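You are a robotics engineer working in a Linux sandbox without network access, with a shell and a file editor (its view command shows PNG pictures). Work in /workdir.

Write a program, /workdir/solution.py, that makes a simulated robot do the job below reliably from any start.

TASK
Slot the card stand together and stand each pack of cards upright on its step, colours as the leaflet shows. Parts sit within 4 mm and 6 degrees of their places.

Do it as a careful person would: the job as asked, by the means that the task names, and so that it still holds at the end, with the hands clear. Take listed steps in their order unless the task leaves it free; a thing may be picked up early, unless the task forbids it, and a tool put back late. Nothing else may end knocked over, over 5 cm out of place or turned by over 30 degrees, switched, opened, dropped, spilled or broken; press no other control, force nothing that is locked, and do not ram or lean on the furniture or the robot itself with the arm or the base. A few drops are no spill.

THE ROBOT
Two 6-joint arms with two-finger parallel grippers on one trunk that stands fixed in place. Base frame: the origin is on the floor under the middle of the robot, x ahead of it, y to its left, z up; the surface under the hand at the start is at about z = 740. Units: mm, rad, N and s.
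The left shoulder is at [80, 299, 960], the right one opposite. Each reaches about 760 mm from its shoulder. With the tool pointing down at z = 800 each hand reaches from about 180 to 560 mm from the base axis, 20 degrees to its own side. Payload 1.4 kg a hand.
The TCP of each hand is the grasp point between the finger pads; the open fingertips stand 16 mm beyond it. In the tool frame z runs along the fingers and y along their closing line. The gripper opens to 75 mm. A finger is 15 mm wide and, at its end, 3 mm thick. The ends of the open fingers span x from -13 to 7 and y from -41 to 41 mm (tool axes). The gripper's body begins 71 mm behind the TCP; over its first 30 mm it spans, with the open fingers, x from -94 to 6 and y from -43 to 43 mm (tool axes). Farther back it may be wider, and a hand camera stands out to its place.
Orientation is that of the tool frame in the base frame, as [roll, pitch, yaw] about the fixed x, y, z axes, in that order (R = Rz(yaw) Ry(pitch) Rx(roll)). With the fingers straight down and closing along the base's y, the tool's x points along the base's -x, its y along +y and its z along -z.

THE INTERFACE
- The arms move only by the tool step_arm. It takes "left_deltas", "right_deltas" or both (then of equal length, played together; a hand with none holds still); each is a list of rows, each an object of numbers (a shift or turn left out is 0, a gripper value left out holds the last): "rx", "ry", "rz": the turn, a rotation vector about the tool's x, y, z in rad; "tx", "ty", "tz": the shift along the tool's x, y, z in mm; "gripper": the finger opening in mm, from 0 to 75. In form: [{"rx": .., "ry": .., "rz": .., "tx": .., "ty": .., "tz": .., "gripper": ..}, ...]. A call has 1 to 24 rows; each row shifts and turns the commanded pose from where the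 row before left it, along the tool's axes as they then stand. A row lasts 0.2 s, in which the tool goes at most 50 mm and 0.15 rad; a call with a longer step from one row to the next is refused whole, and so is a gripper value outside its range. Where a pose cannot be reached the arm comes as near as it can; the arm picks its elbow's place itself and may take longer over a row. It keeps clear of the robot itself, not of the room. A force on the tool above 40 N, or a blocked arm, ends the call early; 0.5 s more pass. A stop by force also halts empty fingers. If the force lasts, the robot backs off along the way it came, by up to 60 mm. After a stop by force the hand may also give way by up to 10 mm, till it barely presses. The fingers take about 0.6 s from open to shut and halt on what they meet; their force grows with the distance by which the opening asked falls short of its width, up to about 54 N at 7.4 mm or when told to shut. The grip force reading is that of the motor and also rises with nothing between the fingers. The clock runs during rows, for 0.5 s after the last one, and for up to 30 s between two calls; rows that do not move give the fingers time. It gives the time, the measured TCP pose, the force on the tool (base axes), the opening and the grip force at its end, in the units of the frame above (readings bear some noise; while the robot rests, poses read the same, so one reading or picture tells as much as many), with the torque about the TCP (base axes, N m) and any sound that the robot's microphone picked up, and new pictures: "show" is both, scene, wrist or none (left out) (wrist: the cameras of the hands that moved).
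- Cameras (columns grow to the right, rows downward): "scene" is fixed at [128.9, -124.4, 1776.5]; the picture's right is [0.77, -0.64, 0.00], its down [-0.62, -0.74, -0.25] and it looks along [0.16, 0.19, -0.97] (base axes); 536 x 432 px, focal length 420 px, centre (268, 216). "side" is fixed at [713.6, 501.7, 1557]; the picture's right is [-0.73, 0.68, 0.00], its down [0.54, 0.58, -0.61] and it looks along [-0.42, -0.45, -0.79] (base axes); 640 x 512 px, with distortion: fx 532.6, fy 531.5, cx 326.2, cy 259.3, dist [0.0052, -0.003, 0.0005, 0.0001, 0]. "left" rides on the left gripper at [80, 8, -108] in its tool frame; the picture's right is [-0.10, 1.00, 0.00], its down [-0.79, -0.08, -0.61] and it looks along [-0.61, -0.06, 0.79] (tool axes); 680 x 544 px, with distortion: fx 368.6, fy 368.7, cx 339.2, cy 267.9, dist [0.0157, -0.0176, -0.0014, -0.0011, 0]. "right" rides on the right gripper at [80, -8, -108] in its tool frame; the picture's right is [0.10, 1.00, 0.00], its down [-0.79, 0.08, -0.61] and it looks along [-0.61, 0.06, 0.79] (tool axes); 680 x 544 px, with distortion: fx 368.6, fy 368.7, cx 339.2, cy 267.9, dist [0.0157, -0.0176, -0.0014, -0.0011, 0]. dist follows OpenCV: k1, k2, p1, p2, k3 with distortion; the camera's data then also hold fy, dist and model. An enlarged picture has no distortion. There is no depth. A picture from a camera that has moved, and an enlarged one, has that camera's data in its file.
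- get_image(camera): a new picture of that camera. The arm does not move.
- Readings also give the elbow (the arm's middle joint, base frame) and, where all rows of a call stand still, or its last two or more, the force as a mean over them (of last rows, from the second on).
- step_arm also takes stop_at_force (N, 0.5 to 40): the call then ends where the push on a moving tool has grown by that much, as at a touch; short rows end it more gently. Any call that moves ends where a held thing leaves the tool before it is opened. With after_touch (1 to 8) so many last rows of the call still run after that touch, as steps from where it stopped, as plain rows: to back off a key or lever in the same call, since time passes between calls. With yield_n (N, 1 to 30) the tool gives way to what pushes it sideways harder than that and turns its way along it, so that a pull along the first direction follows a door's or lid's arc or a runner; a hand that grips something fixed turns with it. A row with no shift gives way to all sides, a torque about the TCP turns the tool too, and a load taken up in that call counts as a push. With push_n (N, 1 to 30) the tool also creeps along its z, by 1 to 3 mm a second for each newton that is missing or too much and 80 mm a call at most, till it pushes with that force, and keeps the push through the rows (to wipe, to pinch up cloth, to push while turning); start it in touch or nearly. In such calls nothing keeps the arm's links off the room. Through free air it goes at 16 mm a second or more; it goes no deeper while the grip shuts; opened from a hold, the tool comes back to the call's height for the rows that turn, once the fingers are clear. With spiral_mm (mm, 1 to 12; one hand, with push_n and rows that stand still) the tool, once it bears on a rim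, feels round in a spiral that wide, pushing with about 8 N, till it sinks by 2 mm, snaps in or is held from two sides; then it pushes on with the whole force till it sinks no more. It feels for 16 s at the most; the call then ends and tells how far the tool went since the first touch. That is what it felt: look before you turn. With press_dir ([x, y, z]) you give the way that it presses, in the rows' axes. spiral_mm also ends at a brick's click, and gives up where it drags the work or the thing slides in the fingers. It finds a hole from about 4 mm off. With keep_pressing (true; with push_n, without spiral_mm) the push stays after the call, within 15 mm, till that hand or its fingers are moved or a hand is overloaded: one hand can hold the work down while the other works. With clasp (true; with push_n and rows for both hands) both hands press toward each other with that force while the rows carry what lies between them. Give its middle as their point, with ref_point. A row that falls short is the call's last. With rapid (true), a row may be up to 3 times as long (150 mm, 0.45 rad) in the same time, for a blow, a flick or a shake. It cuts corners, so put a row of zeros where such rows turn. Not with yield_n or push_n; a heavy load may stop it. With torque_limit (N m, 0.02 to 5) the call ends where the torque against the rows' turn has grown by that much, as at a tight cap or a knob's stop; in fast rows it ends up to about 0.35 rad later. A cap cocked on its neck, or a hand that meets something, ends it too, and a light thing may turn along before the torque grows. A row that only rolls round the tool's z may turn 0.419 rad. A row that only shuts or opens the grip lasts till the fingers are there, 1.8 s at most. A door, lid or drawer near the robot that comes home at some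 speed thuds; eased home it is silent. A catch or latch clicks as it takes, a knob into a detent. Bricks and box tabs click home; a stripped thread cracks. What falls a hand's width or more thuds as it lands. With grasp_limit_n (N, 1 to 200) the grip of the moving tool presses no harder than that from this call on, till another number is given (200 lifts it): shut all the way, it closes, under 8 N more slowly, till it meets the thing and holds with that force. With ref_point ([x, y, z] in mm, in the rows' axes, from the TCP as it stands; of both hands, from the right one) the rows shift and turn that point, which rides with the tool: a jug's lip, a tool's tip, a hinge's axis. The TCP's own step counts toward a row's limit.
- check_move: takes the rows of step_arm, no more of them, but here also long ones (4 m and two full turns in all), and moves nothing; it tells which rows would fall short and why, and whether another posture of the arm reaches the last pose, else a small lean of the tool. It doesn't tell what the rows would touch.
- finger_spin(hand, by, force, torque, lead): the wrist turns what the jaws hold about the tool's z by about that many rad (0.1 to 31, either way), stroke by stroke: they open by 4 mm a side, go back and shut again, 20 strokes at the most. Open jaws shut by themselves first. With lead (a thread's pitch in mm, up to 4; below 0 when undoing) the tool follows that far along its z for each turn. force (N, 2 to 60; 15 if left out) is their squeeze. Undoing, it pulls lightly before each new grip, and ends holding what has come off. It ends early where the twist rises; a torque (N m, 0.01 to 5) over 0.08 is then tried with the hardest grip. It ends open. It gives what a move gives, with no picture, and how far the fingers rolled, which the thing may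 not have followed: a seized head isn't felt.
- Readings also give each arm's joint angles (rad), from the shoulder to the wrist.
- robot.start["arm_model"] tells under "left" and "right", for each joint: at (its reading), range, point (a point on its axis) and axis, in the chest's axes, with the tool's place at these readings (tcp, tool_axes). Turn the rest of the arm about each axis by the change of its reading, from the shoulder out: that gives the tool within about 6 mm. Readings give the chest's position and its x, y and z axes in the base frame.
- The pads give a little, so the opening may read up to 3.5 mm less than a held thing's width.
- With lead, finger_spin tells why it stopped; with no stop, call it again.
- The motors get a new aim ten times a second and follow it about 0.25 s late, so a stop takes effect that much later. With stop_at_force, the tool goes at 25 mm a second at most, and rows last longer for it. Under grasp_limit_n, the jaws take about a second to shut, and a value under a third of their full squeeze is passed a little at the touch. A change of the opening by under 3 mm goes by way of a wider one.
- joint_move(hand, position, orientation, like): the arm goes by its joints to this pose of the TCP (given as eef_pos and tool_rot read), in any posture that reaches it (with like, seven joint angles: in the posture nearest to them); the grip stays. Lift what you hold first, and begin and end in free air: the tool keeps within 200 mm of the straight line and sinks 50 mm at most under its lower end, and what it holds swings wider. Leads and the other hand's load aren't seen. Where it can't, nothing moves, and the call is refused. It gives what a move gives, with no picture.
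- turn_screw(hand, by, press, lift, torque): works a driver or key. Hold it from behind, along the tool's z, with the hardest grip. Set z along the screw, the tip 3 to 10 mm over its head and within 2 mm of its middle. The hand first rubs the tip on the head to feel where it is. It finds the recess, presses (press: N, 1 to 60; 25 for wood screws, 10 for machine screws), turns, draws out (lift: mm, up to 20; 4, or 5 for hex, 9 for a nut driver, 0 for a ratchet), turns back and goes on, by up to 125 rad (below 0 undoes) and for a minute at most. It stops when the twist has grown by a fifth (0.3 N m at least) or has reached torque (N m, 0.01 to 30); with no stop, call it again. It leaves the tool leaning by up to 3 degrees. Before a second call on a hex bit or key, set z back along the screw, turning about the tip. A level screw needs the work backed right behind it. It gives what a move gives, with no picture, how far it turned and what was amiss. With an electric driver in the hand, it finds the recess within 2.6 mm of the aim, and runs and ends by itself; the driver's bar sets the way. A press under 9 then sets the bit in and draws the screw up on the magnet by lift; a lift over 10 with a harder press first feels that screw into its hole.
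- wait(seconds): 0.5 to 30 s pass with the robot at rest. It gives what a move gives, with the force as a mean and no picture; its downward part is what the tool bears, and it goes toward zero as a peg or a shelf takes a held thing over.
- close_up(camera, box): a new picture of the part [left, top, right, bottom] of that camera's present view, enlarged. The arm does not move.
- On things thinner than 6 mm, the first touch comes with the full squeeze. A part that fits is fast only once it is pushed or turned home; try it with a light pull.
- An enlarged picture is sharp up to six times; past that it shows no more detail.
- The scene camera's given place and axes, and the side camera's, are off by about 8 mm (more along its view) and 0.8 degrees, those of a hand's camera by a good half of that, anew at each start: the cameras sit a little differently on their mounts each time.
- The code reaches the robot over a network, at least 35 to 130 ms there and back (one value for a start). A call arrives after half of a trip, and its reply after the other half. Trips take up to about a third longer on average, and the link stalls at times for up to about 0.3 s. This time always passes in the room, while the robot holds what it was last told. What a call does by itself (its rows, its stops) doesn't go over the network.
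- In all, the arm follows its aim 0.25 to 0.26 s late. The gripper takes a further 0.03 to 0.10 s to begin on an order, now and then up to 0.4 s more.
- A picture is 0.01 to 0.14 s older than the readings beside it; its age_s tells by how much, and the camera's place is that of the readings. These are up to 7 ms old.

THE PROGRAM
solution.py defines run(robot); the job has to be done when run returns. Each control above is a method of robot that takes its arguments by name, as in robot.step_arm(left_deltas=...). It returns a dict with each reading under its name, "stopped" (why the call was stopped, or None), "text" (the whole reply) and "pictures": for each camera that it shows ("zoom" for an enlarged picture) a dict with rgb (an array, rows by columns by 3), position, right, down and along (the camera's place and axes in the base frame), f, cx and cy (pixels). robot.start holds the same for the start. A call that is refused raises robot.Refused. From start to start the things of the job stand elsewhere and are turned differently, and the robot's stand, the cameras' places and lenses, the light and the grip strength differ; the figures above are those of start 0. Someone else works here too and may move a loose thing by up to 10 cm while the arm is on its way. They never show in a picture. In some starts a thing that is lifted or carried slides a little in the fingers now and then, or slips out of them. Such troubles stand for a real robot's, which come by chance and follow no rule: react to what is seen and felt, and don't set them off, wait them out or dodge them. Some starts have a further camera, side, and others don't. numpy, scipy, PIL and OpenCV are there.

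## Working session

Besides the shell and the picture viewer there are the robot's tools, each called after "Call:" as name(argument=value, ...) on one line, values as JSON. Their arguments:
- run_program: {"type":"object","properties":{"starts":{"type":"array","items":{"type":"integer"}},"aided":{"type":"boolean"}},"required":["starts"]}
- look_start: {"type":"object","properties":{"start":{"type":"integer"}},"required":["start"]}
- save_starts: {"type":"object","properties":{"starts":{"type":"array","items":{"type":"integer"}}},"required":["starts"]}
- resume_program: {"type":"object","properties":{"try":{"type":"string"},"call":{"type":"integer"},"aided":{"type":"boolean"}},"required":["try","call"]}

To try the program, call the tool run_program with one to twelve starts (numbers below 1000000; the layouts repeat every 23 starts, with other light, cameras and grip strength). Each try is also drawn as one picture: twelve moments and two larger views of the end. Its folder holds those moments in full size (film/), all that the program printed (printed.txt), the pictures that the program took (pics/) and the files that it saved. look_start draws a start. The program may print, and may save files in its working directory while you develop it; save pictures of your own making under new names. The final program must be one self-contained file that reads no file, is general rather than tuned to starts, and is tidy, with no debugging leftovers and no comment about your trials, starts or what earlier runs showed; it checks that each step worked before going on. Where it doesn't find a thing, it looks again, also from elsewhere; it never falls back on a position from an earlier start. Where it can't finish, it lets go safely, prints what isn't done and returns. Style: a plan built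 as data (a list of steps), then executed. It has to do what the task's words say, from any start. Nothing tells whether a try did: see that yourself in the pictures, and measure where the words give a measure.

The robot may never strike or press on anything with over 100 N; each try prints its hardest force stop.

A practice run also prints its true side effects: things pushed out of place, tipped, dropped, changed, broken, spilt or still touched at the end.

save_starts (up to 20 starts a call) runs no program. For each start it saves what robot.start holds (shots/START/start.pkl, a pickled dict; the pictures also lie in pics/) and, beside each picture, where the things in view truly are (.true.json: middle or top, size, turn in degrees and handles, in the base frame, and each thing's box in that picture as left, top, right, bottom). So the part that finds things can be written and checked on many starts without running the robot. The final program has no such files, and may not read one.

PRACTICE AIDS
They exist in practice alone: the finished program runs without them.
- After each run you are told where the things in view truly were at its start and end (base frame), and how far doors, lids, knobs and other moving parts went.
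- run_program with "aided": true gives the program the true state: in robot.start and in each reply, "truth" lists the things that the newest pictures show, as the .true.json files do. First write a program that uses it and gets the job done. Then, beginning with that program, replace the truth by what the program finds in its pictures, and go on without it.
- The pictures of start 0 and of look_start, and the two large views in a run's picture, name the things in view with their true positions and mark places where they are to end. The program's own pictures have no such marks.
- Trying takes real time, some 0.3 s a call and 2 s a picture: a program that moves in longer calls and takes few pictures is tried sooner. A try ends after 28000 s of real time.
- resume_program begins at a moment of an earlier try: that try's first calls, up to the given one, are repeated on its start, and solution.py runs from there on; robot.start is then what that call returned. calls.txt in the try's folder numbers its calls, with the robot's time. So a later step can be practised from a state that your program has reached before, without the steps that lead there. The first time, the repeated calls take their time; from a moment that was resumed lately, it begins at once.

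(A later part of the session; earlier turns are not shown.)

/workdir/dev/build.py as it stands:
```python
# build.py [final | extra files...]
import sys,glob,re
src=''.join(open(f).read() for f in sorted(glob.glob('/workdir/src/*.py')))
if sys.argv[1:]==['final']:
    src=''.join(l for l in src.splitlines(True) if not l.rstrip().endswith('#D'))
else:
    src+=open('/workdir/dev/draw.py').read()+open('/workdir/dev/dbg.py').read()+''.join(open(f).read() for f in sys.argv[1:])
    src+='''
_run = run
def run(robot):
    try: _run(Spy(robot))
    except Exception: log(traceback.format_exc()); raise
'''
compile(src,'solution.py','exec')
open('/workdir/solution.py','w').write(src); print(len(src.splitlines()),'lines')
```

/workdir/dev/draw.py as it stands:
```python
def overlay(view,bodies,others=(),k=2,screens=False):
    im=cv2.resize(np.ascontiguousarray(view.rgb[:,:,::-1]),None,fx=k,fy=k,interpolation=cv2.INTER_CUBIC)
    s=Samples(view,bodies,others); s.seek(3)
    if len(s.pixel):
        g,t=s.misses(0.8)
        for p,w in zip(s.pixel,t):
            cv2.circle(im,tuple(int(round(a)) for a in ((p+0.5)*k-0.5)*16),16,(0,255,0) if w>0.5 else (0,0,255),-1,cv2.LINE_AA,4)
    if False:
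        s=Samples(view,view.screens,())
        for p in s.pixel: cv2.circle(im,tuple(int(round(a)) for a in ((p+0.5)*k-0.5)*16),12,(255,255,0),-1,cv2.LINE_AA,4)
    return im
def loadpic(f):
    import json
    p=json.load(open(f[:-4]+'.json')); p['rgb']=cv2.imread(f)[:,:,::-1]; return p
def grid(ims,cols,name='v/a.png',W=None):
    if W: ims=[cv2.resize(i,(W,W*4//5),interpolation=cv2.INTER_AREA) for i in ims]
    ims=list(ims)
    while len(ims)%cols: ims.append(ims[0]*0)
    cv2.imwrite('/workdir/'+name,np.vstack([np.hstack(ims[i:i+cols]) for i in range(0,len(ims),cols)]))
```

```bash
cd /workdir && python3 dev/build.py final; sed -n '/INJECT seat/,$p' runs/030_start20/log.txt | grep -v "settle" | cut -c1-190 | head -75
```

```text
1718 lines
[176 385s 260s] INJECT seat
[180 390s 262s] TROUBLE the cheek slipped out of the fingers
[180 390s 262s]    travel right via 0 checks 0 ends [55.25 60.  ] goal [-0.75 -0.31  1.87  1.18 -0.11 -0.23] 32
[181 394s 263s]    viewpoint left -176 53 374 -3
[181 394s 264s]    travel left via 0 checks 0 ends [26.15 60.  ] goal [ 0.15  0.06  1.49  1.39  0.01 -0.03] 32
[182 397s 265s] TRUE move card stand base [355.  -1. 749. -89.] [379.  30. 749. -69.]
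[183 397s 266s]    shot 58 [0.92] [603 553]
[183 397s 266s]    located left moved [-2.27  0.92  0.02  0.06 -0.15  0.56] prior [5.05 4.22 3.72 0.87 1.01 0.82] [0.92]
[183 397s 266s]    shot 59 [0.38 0.38 0.32 0.32] [161  51]
[183 397s 266s]    viewpoint left 139 53 379 0
[183 397s 267s]    travel left via 0 checks 0 ends [60. 60.] goal [-0.68  0.03  1.51  1.39 -0.01 -0.04] 32
[185 400s 269s]    shot 60 [0.22 0.22 0.24 0.2 ] [315  64]
[185 400s 269s]    located left moved [ 0.48  1.65 -0.62 -0.05  0.1   0.03] prior [4.29 3.74 3.4  0.78 0.9  0.75] [0.24]
[185 400s 269s] TROUBLE the base is not where it should be
[185 400s 269s]    travel left via 0 checks 0 ends [60. 60.] goal [ 0.74 -0.2   1.8   1.24  0.05  0.26] 32
[188 404s 273s]    shot 61 [0.9] [535 480]
[188 404s 273s]    viewpoint left -177 54 372 0
[188 404s 273s]    travel left via 0 checks 0 ends [60. 60.] goal [ 0.13  0.07  1.48  1.4  -0.01  0.01] 32
[190 407s 274s]    shot 62 [0.92] [595 548]
[190 407s 274s]    located left moved [-0.43  0.73 -0.15  0.23 -0.01 -0.07] prior [3.91 3.58 2.92 0.69 0.66 0.73] [0.92]
[190 407s 275s]    shot 63 [0.38 0.38 0.38 0.38] [188  72]
[190 407s 275s]    viewpoint left 143 53 378 2
[190 407s 275s]    travel left via 0 checks 0 ends [60. 60.] goal [-0.65 -0.01  1.56  1.39 -0.04 -0.03] 32
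[192 410s 276s]    shot 64 [0.86] [315 272]
[192 410s 276s]    located left moved [-0.66 -0.51  0.09 -0.13  0.08  0.1 ] prior [4.3  3.73 3.38 0.79 0.91 0.75] [0.86]
[192 410s 276s]    shot 65 [0.9] [224 202]
[192 410s 277s]    viewpoint right 242 31 353 -3
[192 410s 277s]    travel right via 0 checks 0 ends [60. 60.] goal [ 0.76 -0.31  2.19  0.57 -0.19 -0.2 ] 32
[194 414s 279s]    shot 66 [0.92] [531 490]
[194 414s 279s]    located right moved [ 1.63 -1.05  0.03  0.22  0.02 -0.02] prior [6.   4.35 3.73 1.03 1.18 0.88] [0.92]
[195 414s 280s]    shot 67 [0.93] [629 582 290 286]
[195 414s 280s]   watch [ 0.42  0.08 -0.17 -0.16  0.07 -0.09] F [ 2.6 -0.3  1.2]
[195 414s 280s] STEP slot in slat 1
[195 414s 281s]   grasp ((0, (0, 0, 52)), -1.5707963267948966, 15) slack 0.68 reach 0.46 cost 0.6 free 6.9
[195 414s 281s]    travel left via 0 checks 0 ends [60.   24.86] goal [-0.26  0.2   2.01  0.9   0.23  1.34] 32
[197 417s 283s]    shot 68 [0.94] [699 656 114 112]
[197 417s 283s]    located left moved [-0.12  1.3  -1.31 -1.03  0.24  0.19] prior [5.7  7.08 5.13 1.56 1.38 1.08] [0.94 0.98]
[200 425s 286s]    shot 69 [0.9] [733 673 147 133]
[200 425s 286s]    located left moved [ 0.45 -0.13  0.56 -0.01 -0.02 -0.08] prior [3.7  3.95 2.86 0.66 0.66 0.73] [0.92 0.9 ]
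[203 434s 290s]   gripped 5.0 q [-0.26  0.36  2.14  0.63  0.24  1.34]
[206 442s 294s]    viewpoint right 240 32 340 0
[206 442s 294s]    travel right via 0 checks 0 ends [60. 60.] goal [ 0.67 -0.51  2.23  0.77 -0.25 -0.21] 32
[208 443s 296s]    shot 70 [0.93] [447 417]
[208 443s 296s]    located right moved [ 0.21  1.25 -0.32 -0.2   0.04 -0.3 ] prior [4.02 3.44 2.89 0.7  0.77 0.78] [0.93]
[208 443s 296s]    travel left via 1 checks 11 ends [44.37 31.93] goal [-0.83  0.45  1.57  0.92  0.08  0.4 ] 32
[210 446s 299s]    shot 71 [0.96] [504 484 180 179]
[210 446s 299s]    hold moved [ 1.6   1.96 -2.84  0.39 -0.23 -0.01] base [389.73  16.31] 20.62
[210 446s 299s]   watch [-5.66  6.04 86.64  0.24  0.41 -0.14] F [-1.4  2.5 -0.7]
[213 453s 304s]    shot 72 [0.89] [452 402 203 199]
[213 453s 304s]    hold moved [ 0.69  0.83  0.05  0.04 -0.08  0.06] base [389.94  16.92] 20.66
[213 453s 304s]   watch [-6.89 -0.5  66.21  0.   -0.09 -0.13] F [ 0.5 -1.   0.1]
[216 460s 309s]    shot 73 [0.83] [461 383 220 219]
[216 460s 309s]    hold moved [ 0.35  0.57 -0.39  0.09 -0.1  -0.07] base [389.91  17.05] 20.69
[216 460s 309s]   watch [-4.57  1.27 33.82  0.32 -0.04 -0.06] F [-0.5 -0.3 -0.5]
[220 468s 315s]    shot 74 [0.81] [489 396 201 197]
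[220 468s 315s]    hold moved [-0.2  -0.01  0.49 -0.17  0.13 -0.15] base [390.28  17.64] 20.76
[220 468s 315s]   watch [ 0.03 -0.45  3.73 -0.26  0.39 -0.27] F [-0.1  0.4 -0.3]
[220 468s 315s] INJECT seat
[224 473s 318s] TROUBLE the slat slipped out of the fingers
[224 473s 318s]    travel right via 0 checks 0 ends [60. 60.] goal [-0.75 -0.31  1.86  1.18 -0.11 -0.23] 32
[225 476s 319s]    viewpoint left 164 55 380 0
[225 476s 319s]    travel left via 1 checks 23 ends [ 3.15 60.  ] goal [-0.22 -0.29  1.95  1.3  -0.01 -0.01] 32
[227 480s 322s]    shot 75 [0.86] [588 505]
[227 480s 322s]    located left moved [ 0.16 -0.12 -0.08  0.03 -0.37  0.19] prior [4.07 3.6  3.16 0.77 0.86 0.73] [0.86]
[227 480s 322s]    shot 76 [0.46 0.45 0.35 0.93] [82 76]
[227 480s 322s]   grasp ((0, (0, 0, 52)), -1.5707963267948966, 15) slack 0.68 reach 0.41 cost 0.6 free 7.0
[227 480s 322s]    travel left via 0 checks 0 ends [60.   24.86] goal [-0.23  0.35  1.82  0.96  0.24  1.37] 32
[229 484s 325s]    shot 77 [0.92] [826 763  75  73]
[229 484s 325s]    located left moved [-0.39 -0.23  0.42  0.    0.25  0.01] prior [3.56 3.78 3.02 0.72 0.67 0.68] [0.92 0.97]
[232 491s 328s]    shot 78 [0.91] [973 884 142 131]
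[232 491s 328s]    located left moved [ 1.17  0.1  -0.56 -0.07 -0.23  0.06] prior [3.19 3.28 2.56 0.58 0.57 0.61] [0.91 0.92]
[235 501s 332s]   gripped 5.1 q [-0.23  0.48  1.96  0.69  0.24  1.37]
[238 508s 336s]    viewpoint right 241 32 340 0
[238 508s 336s]    travel right via 0 checks 0 ends [60. 60.] goal [ 0.66 -0.51  2.23  0.77 -0.25 -0.22] 32
[240 511s 339s]    shot 79 [0.79] [439 349]
```

```bash
cd /workdir && sed -n '/STEP stand its pack on step 2/,$p' runs/030_start14/log.txt | sed -n '/INJECT/,$p' | grep -v "hold moved\|viewpoint\|located" | cut -c1-230 | head -60
```

```text
[452 933s 633s] INJECT seat
[457 939s 637s] TROUBLE the pack slipped out of the fingers
[458 942s 638s]    travel left via 0 checks 0 ends [53.72 60.  ] goal [ 0.78 -0.25  1.83  1.2   0.11  0.26] 32
[459 946s 640s]    travel right via 1 checks 6 ends [10.23 60.  ] goal [0.2  0.41 1.16 1.33 0.01 0.06] 32
[461 950s 642s]    shot 142 [0.9] [544 490]
[461 950s 642s]    shot 143 [0.34 0.28 0.38 0.35] [93 33]
[461 950s 643s]    travel right via 0 checks 0 ends [60. 60.] goal [ 0.8   0.08  1.33  1.35 -0.02  0.01] 32
[463 953s 645s]    shot 144 [0.82] [573 471]
[463 953s 645s]    shot 145 [1.] [86 86]
[463 953s 646s]    travel left via 1 checks 55 ends [60.   18.12] goal [-1.16 -0.19  1.68  1.25 -0.48 -0.99] 32
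[465 958s 649s]    shot 146 [0.79] [537 422]
[466 958s 650s]    shot 147 [0.74] [1037  767  210  206]
[466 958s 650s]   watch [ 3.55  1.12 -1.79 -0.01  0.04  0.32] F [1.6 1.8 2. ]
[466 958s 650s]   rests [ 1.79  2.59  0.   -0.01  0.04  0.32]
[466 958s 650s]    travel right via 1 checks 13 ends [20.26 12.82] goal [ 0.68  0.67  0.99  1.35 -0.68 -1.41] 32
[469 972s 659s]    settle right 30.44 sag [ -1.61 -35.14 -17.9   18.12 -40.76   8.58]
[471 979s 668s]    settle right 29.07 sag [ -4.65 -73.67 -38.14  31.2  -88.42  13.3 ]
[472 980s 669s]   gripped 0.2 q [ 0.68  0.63  1.2   1.13 -0.74 -1.4 ]
[475 984s 674s] TROUBLE the fingers missed the pack
[479 992s 683s]    travel left via 0 checks 0 ends [54.86 52.92] goal [-1.16 -0.18  1.68  1.26 -0.48 -1.  ] 32
[481 993s 686s]    shot 148 [0.71 0.7  0.7  0.7 ] [491 344]
[482 993s 689s]    shot 149 [0.6 0.6 0.6 0.6] [1004  599  205  200]
[482 993s 689s]   watch [ 1.75  1.43 -1.61 -0.97  1.96 -0.83] F [-4.5 -3.4  1.9]
[482 993s 689s]   rests [-0.63  3.41  0.77 -0.97  1.96 -0.83]
[482 993s 689s]    travel right via 0 checks 0 ends [ 0.   27.97] goal [ 0.69  0.73  0.89  1.41 -0.67 -1.38] 32
[485 1006s 701s]    settle right 35.05 sag [ -14.11 -105.82  -68.22   -8.55 -110.28   14.74]
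[487 1013s 710s]    settle right 30.99 sag [ -20.4  -135.89  -87.18  -52.77 -139.23   13.66]
[488 1014s 712s]   gripped 0.1 q [ 0.69  0.67  1.15  1.15 -0.71 -1.38]
[491 1018s 716s] TROUBLE the fingers missed the pack
[495 1029s 731s]    travel left via 0 checks 0 ends [45.84 40.79] goal [-1.16 -0.17  1.66  1.26 -0.48 -1.  ] 32
[497 1030s 735s]    shot 150 [0.55 0.55 0.55 0.55] [424 235]
[497 1030s 735s] TROUBLE the base is not where it should be
[500 1038s 744s]    TEXT ['right hand out of reach, approached as far as the arm can: row 6 (row 6: the arm would meet the other arm; short by 10.0 mm and 0.017 rad)']
[500 1038s 744s] TROUBLE the right arm did not get there: out of reach
[501 1039s 746s]    TEXT ['right hand out of reach, approached as far as the arm can: row 2 (row 2: the arm would meet the other arm; short by 9.0 mm and 0.017 rad)']
[501 1039s 746s] TROUBLE the right arm did not get there: out of reach
[502 1040s 747s]    TEXT ['right hand out of reach, approached as far as the arm can: row 2 (row 2: joint 4 at its end (1 is at the shoulder); short by 11.0 mm and 0.017 rad)']
[502 1040s 747s] TROUBLE the right arm did not get there: out of reach
[503 1041s 749s]    TEXT ['right hand out of reach, approached as far as the arm can: row 2 (row 2: the arm would meet the other arm; short by 12.0 mm and 0.017 rad)']
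[503 1041s 749s] TROUBLE the right arm did not get there: out of reach
[504 1042s 750s]    TEXT ['right hand out of reach, approached as far as the arm can: row 2 (row 2: the arm would meet the other arm; short by 9.0 mm and 0.017 rad)']
[504 1042s 750s] TROUBLE the right arm did not get there: out of reach
[505 1043s 752s]    TEXT ['right hand out of reach, approached as far as the arm can: row 2 (row 2: the arm would meet the other arm; short by 8.0 mm and 0.017 rad)', 'the right forearm leant on something, up to 4 N']
[505 1043s 752s] TROUBLE the right arm did not get there: out of reach
[506 1044s 753s]    TEXT ['right hand out of reach, approached as far as the arm can: row 2 (row 2: joint 4 at its end (1 is at the shoulder); short by 9.0 mm and 0.017 rad)', 'the right forearm leant on something, up to 4 N']
[506 1044s 753s] TROUBLE the right arm did not get there: out of reach
[507 1045s 755s]    TEXT ['right hand out of reach, approached as far as the arm can: row 2 (row 2: the arm would meet the other arm; short by 14.0 mm and 0.017 rad)', 'the right forearm leant on something, up to 5 N']
[507 1045s 755s] TROUBLE the right arm did not get there: out of reach
[507 1045s 755s] NOT DONE the right arm did not get there: out of reach
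```

```bash
cd /workdir && sed -n '/STEP stand its pack on step 3/,$p' runs/030_start4/log.txt | grep -v "hold moved\|viewpoint\|located\|shot\|settle" | cut -c1-210 | head -80
```

```text
[496 1075s 704s] STEP stand its pack on step 3
[496 1075s 704s]   grasp ((0, (0, 0, 75)), 1.5707963267948966, 65) slack 0.20 reach 0.25 cost 7.4 free 1.0
[496 1075s 704s]    travel right via 1 checks 8 ends [14.08 28.39] goal [-0.2   0.47  1.88  0.96 -1.17 -1.81] 32
[504 1097s 715s]   gripped 11.1 q [-0.21  0.6   1.94  0.79 -1.17 -1.82]
[507 1106s 721s]    travel left via 0 checks 0 ends [60. 60.] goal [-0.85 -0.14  1.57  1.17 -0.29 -0.55] 32
[509 1107s 723s]    travel right via 1 checks 15 ends [50.58 30.35] goal [ 0.45  0.67  0.91  1.26 -1.17 -1.31] 32
[511 1110s 726s]   watch [ -4.54  -3.68 100.65   0.39  -1.24  -0.88] F [1.4 0.  0.4]
[514 1118s 732s]   watch [-6.23  0.49 72.29  0.05  0.63  0.29] F [-1.8 -0.1 -2. ]
[516 1123s 737s]   watch [-3.63  0.54 70.17 -0.09  0.4  -0.02] F [-0.8  0.4 -1.4]
[520 1135s 749s]   watch [ 2.15  0.69 13.32  0.1   0.72  0.18] F [-1.4  0.  -1.5]
[522 1141s 756s]   watch [ 1.3  -0.94 -0.78 -0.32  0.24 -0.1 ] F [ 1.6 -0.6  1.7]
[522 1141s 756s]   rests [ 0.27 -0.09  0.25 -0.32  0.24 -0.1 ]
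[529 1152s 766s]   watch [ 0.85 -1.74 -1.5  -0.31 -0.38 -0.13] F [-0.7  0.6  0.1]
[529 1152s 766s]   rests [-0.88 -0.31  0.24 -0.31 -0.38 -0.13]
[529 1152s 766s] STEP stand its pack on step 4
[529 1152s 770s]   grasp ((0, (0, 0, 75)), 1.5707963267948966, 60) slack -0.18 reach 0.06 cost 12.0 free 5.4
[529 1152s 771s]    travel right via 1 checks 14 ends [30.22 30.71] goal [-0.17  0.59  1.64  0.98 -1.09 -1.7 ] 32
[537 1177s 782s]   gripped 11.6 q [-0.17  0.69  1.72  0.79 -1.09 -1.7 ]
[540 1185s 787s]    travel left via 0 checks 0 ends [60. 60.] goal [-0.79 -0.06  1.4   1.26 -0.25 -0.5 ] 32
[542 1186s 789s]    travel right via 1 checks 26 ends [60.  18.1] goal [ 0.47  0.83  0.49  1.47 -1.07 -1.32] 32
[544 1191s 793s]   watch [ 23.83  -5.77  94.69  -0.3  -10.    -1.26] F [2.6 0.8 0.3]
[551 1212s 810s]   watch [23.42  4.07 76.27 -0.3  -8.31  0.31] F [ 2.1  1.3 -0.9]
[558 1239s 826s]   watch [ 3.56 -0.3  60.41  0.01 -2.53 -0.16] F [ 3.3  2.4 -0.9]
[566 1271s 850s]   watch [17.17  3.95 70.71  1.6  -6.52 -0.12] F [ 1.5  1.9 -1. ]
[576 1313s 875s]   watch [10.38  2.5  64.05  0.24 -5.04  0.07] F [ 1.6  1.9 -1.2]
[586 1360s 905s]   watch [22.63  1.47 83.39  0.28 -9.28  0.01] F [-3.3  1.1 -3.6]
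[607 1463s 1005s]   watch [-20.88  -1.67  19.65   0.14   4.88   0.72] F [-1.1  0.8 -1.6]
[615 1498s 1057s] TROUBLE the pack or the stand is not seen where it should be
[631 1570s 1111s]    travel left via 0 checks 0 ends [60. 60.] goal [-0.79 -0.06  1.4   1.26 -0.26 -0.51] 32
[633 1571s 1114s] TROUBLE the base is not where it should be
[633 1571s 1114s]    travel left via 0 checks 0 ends [60. 60.] goal [ 0.83 -0.25  1.83  1.26  0.11  0.27] 32
[634 1576s 1117s]    travel right via 1 checks 5 ends [22.01 60.  ] goal [-0.8  -0.29  1.68  1.36 -0.15 -0.27] 32
[640 1581s 1128s]    travel left via 0 checks 0 ends [60. 60.] goal [-0.81 -0.06  1.4   1.27 -0.27 -0.53] 32
[642 1590s 1132s]    travel right via 1 checks 3 ends [60.   17.86] goal [ 0.47  0.81  0.5   1.5  -1.09 -1.34] 32
[644 1596s 1137s]   watch [21.92  1.93 71.14  3.4  -8.23 -1.14] F [ 0.   1.6 -2.1]
[657 1655s 1173s]   watch [ 34.03   4.6   88.7   -0.09 -13.99  -0.14] F [ 2.5  2.5 -0.9]
[671 1722s 1218s]   watch [ 29.57   6.57  83.9   -0.18 -12.96   0.23] F [-2.6  1.  -1.4]
[687 1796s 1270s]   watch [ 28.01   1.05  80.2   -0.03 -11.87   0.3 ] F [ 1.6  1.1 -0.2]
[698 1853s 1301s]    TEXT ['right hand out of reach, approached as far as the arm can: row 20 (row 20: joint 4 at its end (1 is at the shoulder); short by 12.0 mm and 0.035 rad)']
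[698 1853s 1301s] TROUBLE the right arm did not get there: out of reach
[698 1853s 1301s]    travel left via 0 checks 0 ends [57.28 59.44] goal [-0.81 -0.07  1.4   1.27 -0.27 -0.53] 32
[700 1854s 1303s]    travel right via 1 checks 1 ends [60.   17.15] goal [ 0.47  0.79  0.49  1.5  -1.09 -1.36] 32
[702 1857s 1307s]   watch [ 0.9  -0.76 87.2   0.99 -7.28 -0.72] F [-6.6 -0.6 -4.4]
[703 1862s 1309s]    TEXT ['right hand out of reach, approached as far as the arm can: row 14 (row 14: joint 4 at its end (1 is at the shoulder); short by 13.0 mm and 0.035 rad)']
[703 1862s 1309s] TROUBLE the right arm did not get there: out of reach
[703 1862s 1309s]    travel left via 0 checks 0 ends [49.22 50.93] goal [-0.81 -0.07  1.4   1.27 -0.27 -0.53] 32
[705 1863s 1312s]    travel right via 1 checks 1 ends [56.51 16.62] goal [ 0.48  0.78  0.46  1.51 -1.08 -1.34] 32
[706 1865s 1313s]    TEXT ['right hand out of reach, approached as far as the arm can: row 2 (row 2: joint 4 at its end (1 is at the shoulder); short by 10.0 mm and 0.017 rad)']
[706 1865s 1313s] TROUBLE the right arm did not get there: out of reach
[706 1865s 1313s]    travel left via 0 checks 0 ends [40.88 41.53] goal [-0.81 -0.07  1.4   1.27 -0.27 -0.53] 32
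[708 1867s 1316s]    travel right via 0 checks 0 ends [39.74 16.39] goal [ 0.48  0.79  0.44  1.52 -1.08 -1.35] 32
[710 1870s 1319s]   watch [ 3.64  5.17 88.36  1.41 -7.38 -0.77] F [-2.3  0.6 -4. ]
[711 1874s 1321s]    TEXT ['right hand out of reach, approached as far as the arm can: row 14 (row 14: joint 4 at its end (1 is at the shoulder); short by 10.0 mm and 0.017 rad)']
[711 1874s 1321s] TROUBLE the right arm did not get there: out of reach
[711 1874s 1321s]    travel right via 1 checks 5 ends [53.9 60. ] goal [-0.16  0.47  1.41  1.28 -1.11 -1.69] 32
[712 1876s 1322s]    TEXT ['right hand out of reach, approached as far as the arm can: row 4 (row 4: joint 4 at its end (1 is at the shoulder); short by 34.0 mm and 0.052 rad)']
[712 1876s 1322s] TROUBLE the right arm did not get there: out of reach
[712 1876s 1322s]    travel right via 0 checks 0 ends [60. 60.] goal [-0.16  0.47  1.41  1.28 -1.11 -1.69] 32
[714 1878s 1324s]    TEXT ['right hand out of reach, approached as far as the arm can: row 2 (row 2: joint 4 at its end (1 is at the shoulder); short by 12.0 mm and 0.035 rad)']
[714 1878s 1324s] TROUBLE the right arm did not get there: out of reach
[714 1878s 1324s]    travel right via 0 checks 0 ends [60. 60.] goal [-0.16  0.47  1.41  1.28 -1.11 -1.69] 32
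[728 1944s 1359s]   put back 0 [-183.85    9.46   71.19    1.96   38.24    0.05] [0.3 0.3 0.1]
[735 1972s 1375s]   put back 2 [-88.83   3.48  17.3    0.81  17.9   -0.14] [ 2.6 -2.2 -0.8]
[740 1991s 1385s]   put back -2 [-1.28  1.14  2.83  0.27  0.06 -0.13] [-1.1  0.4 -1.2]
[746 2002s 1390s]    travel left via 0 checks 0 ends [60. 60.] goal [ 0.83 -0.25  1.83  1.26  0.11  0.27] 32
[747 2005s 1391s]    travel right via 0 checks 0 ends [56.73 60.  ] goal [-0.8  -0.34  1.88  1.21 -0.15 -0.27] 32
[748 2010s 1393s] NOT DONE the right arm did not get there: out of reach
```

```bash
cd /workdir && wc -l src/*.py && cat src/e_arm.py
```

```text
  225 src/a_geom.py
   94 src/b_kit.py
  283 src/c_vision.py
   90 src/d_body.py
  298 src/e_arm.py
  171 src/f_bench.py
  110 src/g_base.py
  275 src/h_parts.py
  195 src/i_plan.py
 1741 total


# ---------------------------------------------------------------- cameras and arms

class Trouble(Exception):
    """A step did not go as planned."""


class Lost(Trouble):
    """A group of things, or a part of it, is not where it was."""

    def __init__(self, group, part=None):
        super().__init__(f"the {(part or group[0]).name} is not where it should be")
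        self.group = group


class Slipped(Trouble):
    """A held body has left the fingers."""

    def __init__(self, body):
        super().__init__(f"the {body.name} slipped out of the fingers")
        self.body = body


class Camera:
    """One of the robot's cameras. Its pose is the best guess of where it truly is."""

    def __init__(self, robot, name):
        self.robot, self.name = robot, name
        self.whole = View(robot.start["pictures"][name])
        self.pose = self.whole.given.copy()

    def look(self, points=None, border=12):
        """A new picture, enlarged round the points if there are any."""
        self.whole.pose, size = self.pose, self.whole.size
        share = 1.0
        if points is not None:
            pixels = np.clip(self.whole.project(points), 0, size)
            low, high = pixels.min(0) - border, pixels.max(0) + border
            share = max(((high - low) / size).max(), 0.17)
        if share > 0.85:
            view = View(self.robot.get_image(camera=self.name)["pictures"][self.name])
        else:
            first = np.clip((low + high - share * size) / 2, 0, (1 - share) * size)
            frame = [int(value) for value in (*first, *(first + share * size))]
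            view = View(self.robot.close_up(camera=self.name, box=frame)["pictures"]["zoom"])
        view.pose = self.pose.copy()
        return view


class Calibration:
    """How far the tool truly lies from its reading: a Gaussian process over postures, taught by the hand's camera."""
    JOINT_OFFSETS = np.array([1.0, 1.0, 1.0, 2.2, 2.2, 2.2]) * DEG
    JOINT_GIVE = np.array([0.3, 0.5, 0.5, 0.8, 0.8, 0.5]) * DEG
    WORLD = np.array([14, 14, 3, 0.3 * DEG, 0.3 * DEG, 0.8 * DEG])
    MOUNT = np.array([1.5, 1.5, 1.5, 0.4 * DEG, 0.4 * DEG, 0.4 * DEG])
    NOISE = np.array([1.5, 1.5, 1.0, 0.25 * DEG, 0.25 * DEG, 0.25 * DEG])

    def __init__(self, side):
        self.side, self.marks = side, []

    def causes(self, joints):
        frame, moves = shift(-450, 0, -TABLE) @ forward(self.side, joints), jacobian(self.side, joints)
        back = frame[:3, :3].T
        world = np.block([[back, back @ np.cross(np.eye(3), frame[:3, 3]).T], [0 * back, back]])
        steady = np.c_[moves * self.JOINT_OFFSETS, world * self.WORLD, np.diag(self.MOUNT)]
        return joints, steady, moves * self.JOINT_GIVE

    def links(self, joints, steady, local):
        """How the error at one posture goes together with those at the marks."""
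        postures, steadies, locals_ = self.marked
        nearness = np.exp(-np.sum((postures - joints) ** 2, 1))[:, None, None]
        return steady @ np.concatenate(steadies).T + local @ np.concatenate(nearness * locals_).T

    def learn(self, joints, error, doubt):
        self.marks = [mark for mark in self.marks if np.linalg.norm(mark[0][0] - joints) > 0.1]
        self.marks.append((self.causes(joints), error, self.NOISE + 2 * doubt))
        causes, errors, noises = zip(*self.marks)
        self.marked, self.errors = list(map(np.array, zip(*causes))), np.ravel(errors)
        links = np.vstack([self.links(*cause) for cause in causes])
        self.weights = np.linalg.inv(links + np.diag(np.ravel(noises) ** 2))

    def guess(self, joints):
        """The likeliest error at a posture, along the tool's axes, and the doubt about it."""
        here = self.causes(joints)
        variance = np.sum(np.hstack(here[1:]) ** 2, 1)
        if not self.marks:
            return np.zeros(6), np.sqrt(variance)
        links = self.links(*here)
        gain = links @ self.weights
        return gain @ self.errors, np.sqrt(variance - np.sum(gain * links, 1))


class Arm:
    """One arm. Postures are in the terms of its readings; tool poses are where the tool truly is."""
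    STICTION = np.array([0.007, 0.024, -0.012, -0.013, 0.013, 0.011])
    STIFFNESS = np.array([80e3, 80e3, 80e3, 10e3, 10e3, 10e3])
    STRIDE, SWING, ROWS = 36.0, 0.13, 24

    def __init__(self, robot, name):
        self.robot, self.name, self.side = robot, name, 1 if name == "left" else -1
        self.note(robot.start)
        self.aim, self.sag = self.joints.copy(), np.zeros(6)
        self.camera = Camera(robot, name)
        self.mount = inverse(forward(self.side, self.joints)) @ self.camera.pose
        self.calibration, self.residue = Calibration(self.side), np.eye(4)
        self.shut, self.held, self.hold = False, None, None

    def note(self, reply):
        axes = Rotation.from_euler("xyz", reply[self.name + "_tool_rot"]).as_matrix()
        self.joints = backward(self.side, pose(axes, reply[self.name + "_eef_pos"]))
        self.opening = float(reply[self.name + "_grip_width"])
        self.force = np.array(reply[self.name + "_contact_force"])

    def correction(self, joints):
        return untwist(self.calibration.guess(joints)[0]) @ self.residue

    def tool(self):
        return forward(self.side, self.joints) @ self.correction(self.joints)

    def posture(self, tool):
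        joints = backward(self.side, tool)
        for _ in range(3):
            joints = backward(self.side, tool @ inverse(self.correction(joints)))
        return joints

    def saw_itself(self, view, doubt):
        """Take in where a fitted view of the hand's camera shows the tool to be."""
        error = inverse(forward(self.side, self.joints)) @ view.pose @ inverse(self.mount)
        self.calibration.learn(self.joints, twist(error), doubt)
        self.residue = inverse(untwist(self.calibration.guess(self.joints)[0])) @ error

    def look(self, points=None, border=12):
        self.camera.pose = self.tool() @ self.mount
        view = self.camera.look(points, border)
        view.riders = self.riders(round(self.opening))
        return view

    def riders(self, opening):
        """The hand, somewhat enlarged, in its own camera's frame."""
        return [Body("hand", hand_shape(opening + grow), inverse(self.mount) @ shift(z=2)) for grow in (-3, 3)]

    def bodies(self, tool=None):
        """The links and the hand, with the tool where it is or at another pose."""
        frames = link_frames(self.side, backward(self.side, self.tool() if tool is None else tool))
        return [Body("link", shape, frames[k]) for k, shape in (*LINKS.items(), (5, hand_shape(round(self.opening))))]

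    def room(self, tools, bodies, opening=None):
        """The distance from the bodies to the arm and what it holds, at each tool pose."""
        frames = link_frames(self.side, backward(self.side, np.asarray(tools)))
        hand = hand_shape(round(self.opening if opening is None else opening))
        load = [(5, carry(self.hold, self.held.shape.studs))] if self.held else []
        parts = [(k, LINKS[k].studs) for k in (2, 3, 5)] + [(5, hand.studs)] + load
        return room(np.concatenate([spread(frames[k], studs) for k, studs in parts], -2), bodies)

    def run(self, postures, opening=None):
        """Send the arm through the postures."""
        rows, aims, last = [], [], self.aim
        for aim in np.clip(np.array(postures) - self.sag, LOWEST - 0.04, HIGHEST):
            for count in range(1, 200):
                frames = forward(self.side, np.linspace(last, aim, count + 1))
                steps = np.array([twist(inverse(a) @ b) for a, b in zip(frames, frames[1:])])
                if np.all(np.linalg.norm(steps.reshape(-1, 2, 3), axis=2) < (self.STRIDE, self.SWING)):
                    break
            rows += [dict(zip(("tx", "ty", "tz", "rx", "ry", "rz"), map(float, step))) for step in steps]
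            aims += list(np.linspace(last, aim, count + 1)[1:])
            last = aim
        if opening is not None:
            rows[0]["gripper"], self.shut = float(opening), opening == 0
        for first in range(0, len(rows), self.ROWS):
            reply = self.robot.step_arm(**{self.name + "_deltas": rows[first:first + self.ROWS]})
            self.note(reply)
            stopped = reply["stopped"] or ("out of reach" if "out of reach" in reply["text"] else "")
            self.aim = self.joints if stopped else aims[:first + self.ROWS][-1]
            if self.held:
                self.held.pose = self.tool() @ self.hold
                if "left the tool" in stopped or self.opening < 1.5:
                    raise Slipped(self.unload())
            if stopped:
                raise Trouble(f"the {self.name} arm did not get there: {stopped}")

    def grip(self, opening):
        self.run([self.aim + self.sag] * 3, opening)

    def take(self, body):
        """Reckon from now on with a body in the fingers."""
        added = 0 if self.held else WEIGHTS[body.shape]
        self.held, self.hold = body, inverse(self.tool()) @ body.pose
        self.sag = self.sag + self.give(added)

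    def give(self, newtons):
        """How far the joints give under a downward force on the middle of the held body."""
        force = self.tool()[2, :3] * -newtons
        lever = (self.hold @ inverse(self.held.pose) @ self.held.middle())[:3, 3]
        return jacobian(self.side, self.joints).T @ np.r_[force, np.cross(lever, force)] / self.STIFFNESS

    def unload(self):
        """Reckon no longer with the held body, and give it."""
        body = self.held
        if body:
            self.sag, self.held = self.sag - self.give(WEIGHTS[body.shape]), None
        return body

    def let_go(self, opening):
        """Stop pressing, and open the fingers by stages, so that they do not spring open."""
        self.unload()
        self.run([self.posture(shift(z=2) @ self.tool())] * 2)
        for stage in self.opening + np.array([-4, -0.5, 3]):
            if 3 < stage < opening - 3:
                self.grip(stage)
        self.grip(opening)

    def shake(self, postures, sizes):
        """Go through the postures with a fine tremor, which keeps the joints from sticking."""
        beats = np.broadcast_to(sizes, len(postures)) * (-1) ** np.arange(len(postures))
        self.run([*(np.array(postures) + beats[:, None] * self.STICTION), postures[-1]])

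    def line(self, tool, stride):
        """Postures along the straight way from the present aim to a tool pose."""
        start, end = forward(self.side, self.aim + self.sag), forward(self.side, self.posture(tool))
        way = twist(inverse(start) @ end)
        count = int(max(np.linalg.norm(way[:3]), 150 * np.linalg.norm(way[3:])) / stride) + 1
        return [backward(self.side, start @ untwist(way * k / count)) for k in range(1, count + 1)]

    def glide(self, tool, stride=2.5, tremor=1.2):
        self.shake(self.line(tool, stride), tremor)

    def press(self, tool, newtons):
        """Bring the held body to a pose and bear straight down on it there, with no push to the side."""
        way = np.array(self.line(tool, 1.5) + [self.posture(tool)] * 10)
        share = np.clip((np.arange(len(way)) - len(way) + 14) / 9, 0, 1)
        self.shake(way + share[:, None] * self.give(newtons), 1.2)

    def settle(self, tool, within=1.0, tries=4):
        """Come to rest at a tool pose nearby, in free air, and learn how far the joints sag there."""
        goal = self.posture(tool)
        for _ in range(tries):
            way = self.line(tool, 4.0)
            self.shake(way + [goal] * 21, np.r_[np.full(len(way), 1.4), np.linspace(1.4, 0.2, 21)])
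            miss = twist(inverse(forward(self.side, goal)) @ forward(self.side, self.joints))
            miss = np.linalg.norm(miss[:3]) + 40 * np.linalg.norm(miss[3:])
            self.sag = self.sag + (self.joints - goal) * np.interp(miss, (1.0, 4.0), (0.35, 1.0))
            log('   settle', self.name, round(miss, 2), 'sag', self.sag * 1000)  #D
            if miss < within:
                break

    def waypoints(self, goal):
        """The present posture, the goal, and postures that a way between them might pass through."""
        strays = RANDOM.normal((0, -0.15, -0.05, 0, 0, 0), 0.25, (300, 6)) * RANDOM.uniform(0.2, 1.6, (300, 1))
        ends = forward(self.side, [self.joints, goal])
        backed = [shift(z=up) @ ends @ shift(z=-back) for up, back in product((0, 20, 40, 70), (0, 45)) if up or back]
        stops = np.r_[backward(self.side, np.concatenate(backed)),
                      self.joints + RANDOM.uniform(0, 1, (300, 1)) * (goal - self.joints) + strays]
        return np.r_[[self.joints, goal], stops[leeway(stops) > 0.08][:120]]

    def route(self, goal, bodies, opening, margin):
        """The corners of the shortest way to a posture that keeps a margin from the bodies, or None."""
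        def rooms(postures, errors):
            tools = forward(self.side, postures) @ np.array([untwist(error) for error in errors])
            return self.room(tools, bodies, opening)

        def clear(a, b):
            count = int(np.linalg.norm(stops[a] - stops[b]) / 0.06) + 3
            postures = np.linspace(stops[a], stops[b], count)
            near_ends = (free[:2] - 4 + 60 * np.linalg.norm(postures[:, None] - stops[:2], axis=2)).min(1)
            return np.all(rooms(postures, np.linspace(offs[a], offs[b], count)) >= np.minimum(near_ends, margin))

        stops, passed = self.waypoints(goal), set()
        offs = np.array([self.calibration.guess(stop)[0] for stop in stops])
        free = rooms(stops, offs)
        usable = (free > margin) | (np.arange(len(stops)) < 2)
        lengths = (np.linalg.norm(stops[:, None] - stops, axis=2) + 0.1) * np.outer(usable, usable)
        for _ in range(500):
            before, way = dijkstra(lengths, indices=1, return_predecessors=True)[1], [0]
            if before[0] < 0:
                break
            while way[-1] != 1:
                way.append(before[way[-1]])
            for leg in set(zip(way, way[1:])) - passed:
                if not clear(*leg):
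                    lengths[leg] = lengths[leg[::-1]] = 0
                    break
                passed.add(leg)
            else:
                log('   travel', self.name, 'via', len(way) - 2, 'checks', _, 'ends', free[:2], 'goal', goal, margin)  #D
                return stops[way]
        return None

    def travel(self, tool, bodies, opening=None):
        """Go to a tool pose by a way that keeps as clear of the bodies as it can."""
        self.residue = np.eye(4)
        goal = self.posture(tool)
        for margin in (32, 24, 16):
            corners = self.route(goal, bodies, max(self.opening, opening or 0), margin)
            if corners is not None:
                ease = goal + unit(corners[-2] - goal) * min(0.04, np.linalg.norm(corners[-2] - goal))
                return self.run([*corners[1:-1], ease, goal], opening)
        raise Trouble(f"there is no free way for the {self.name} arm")
```

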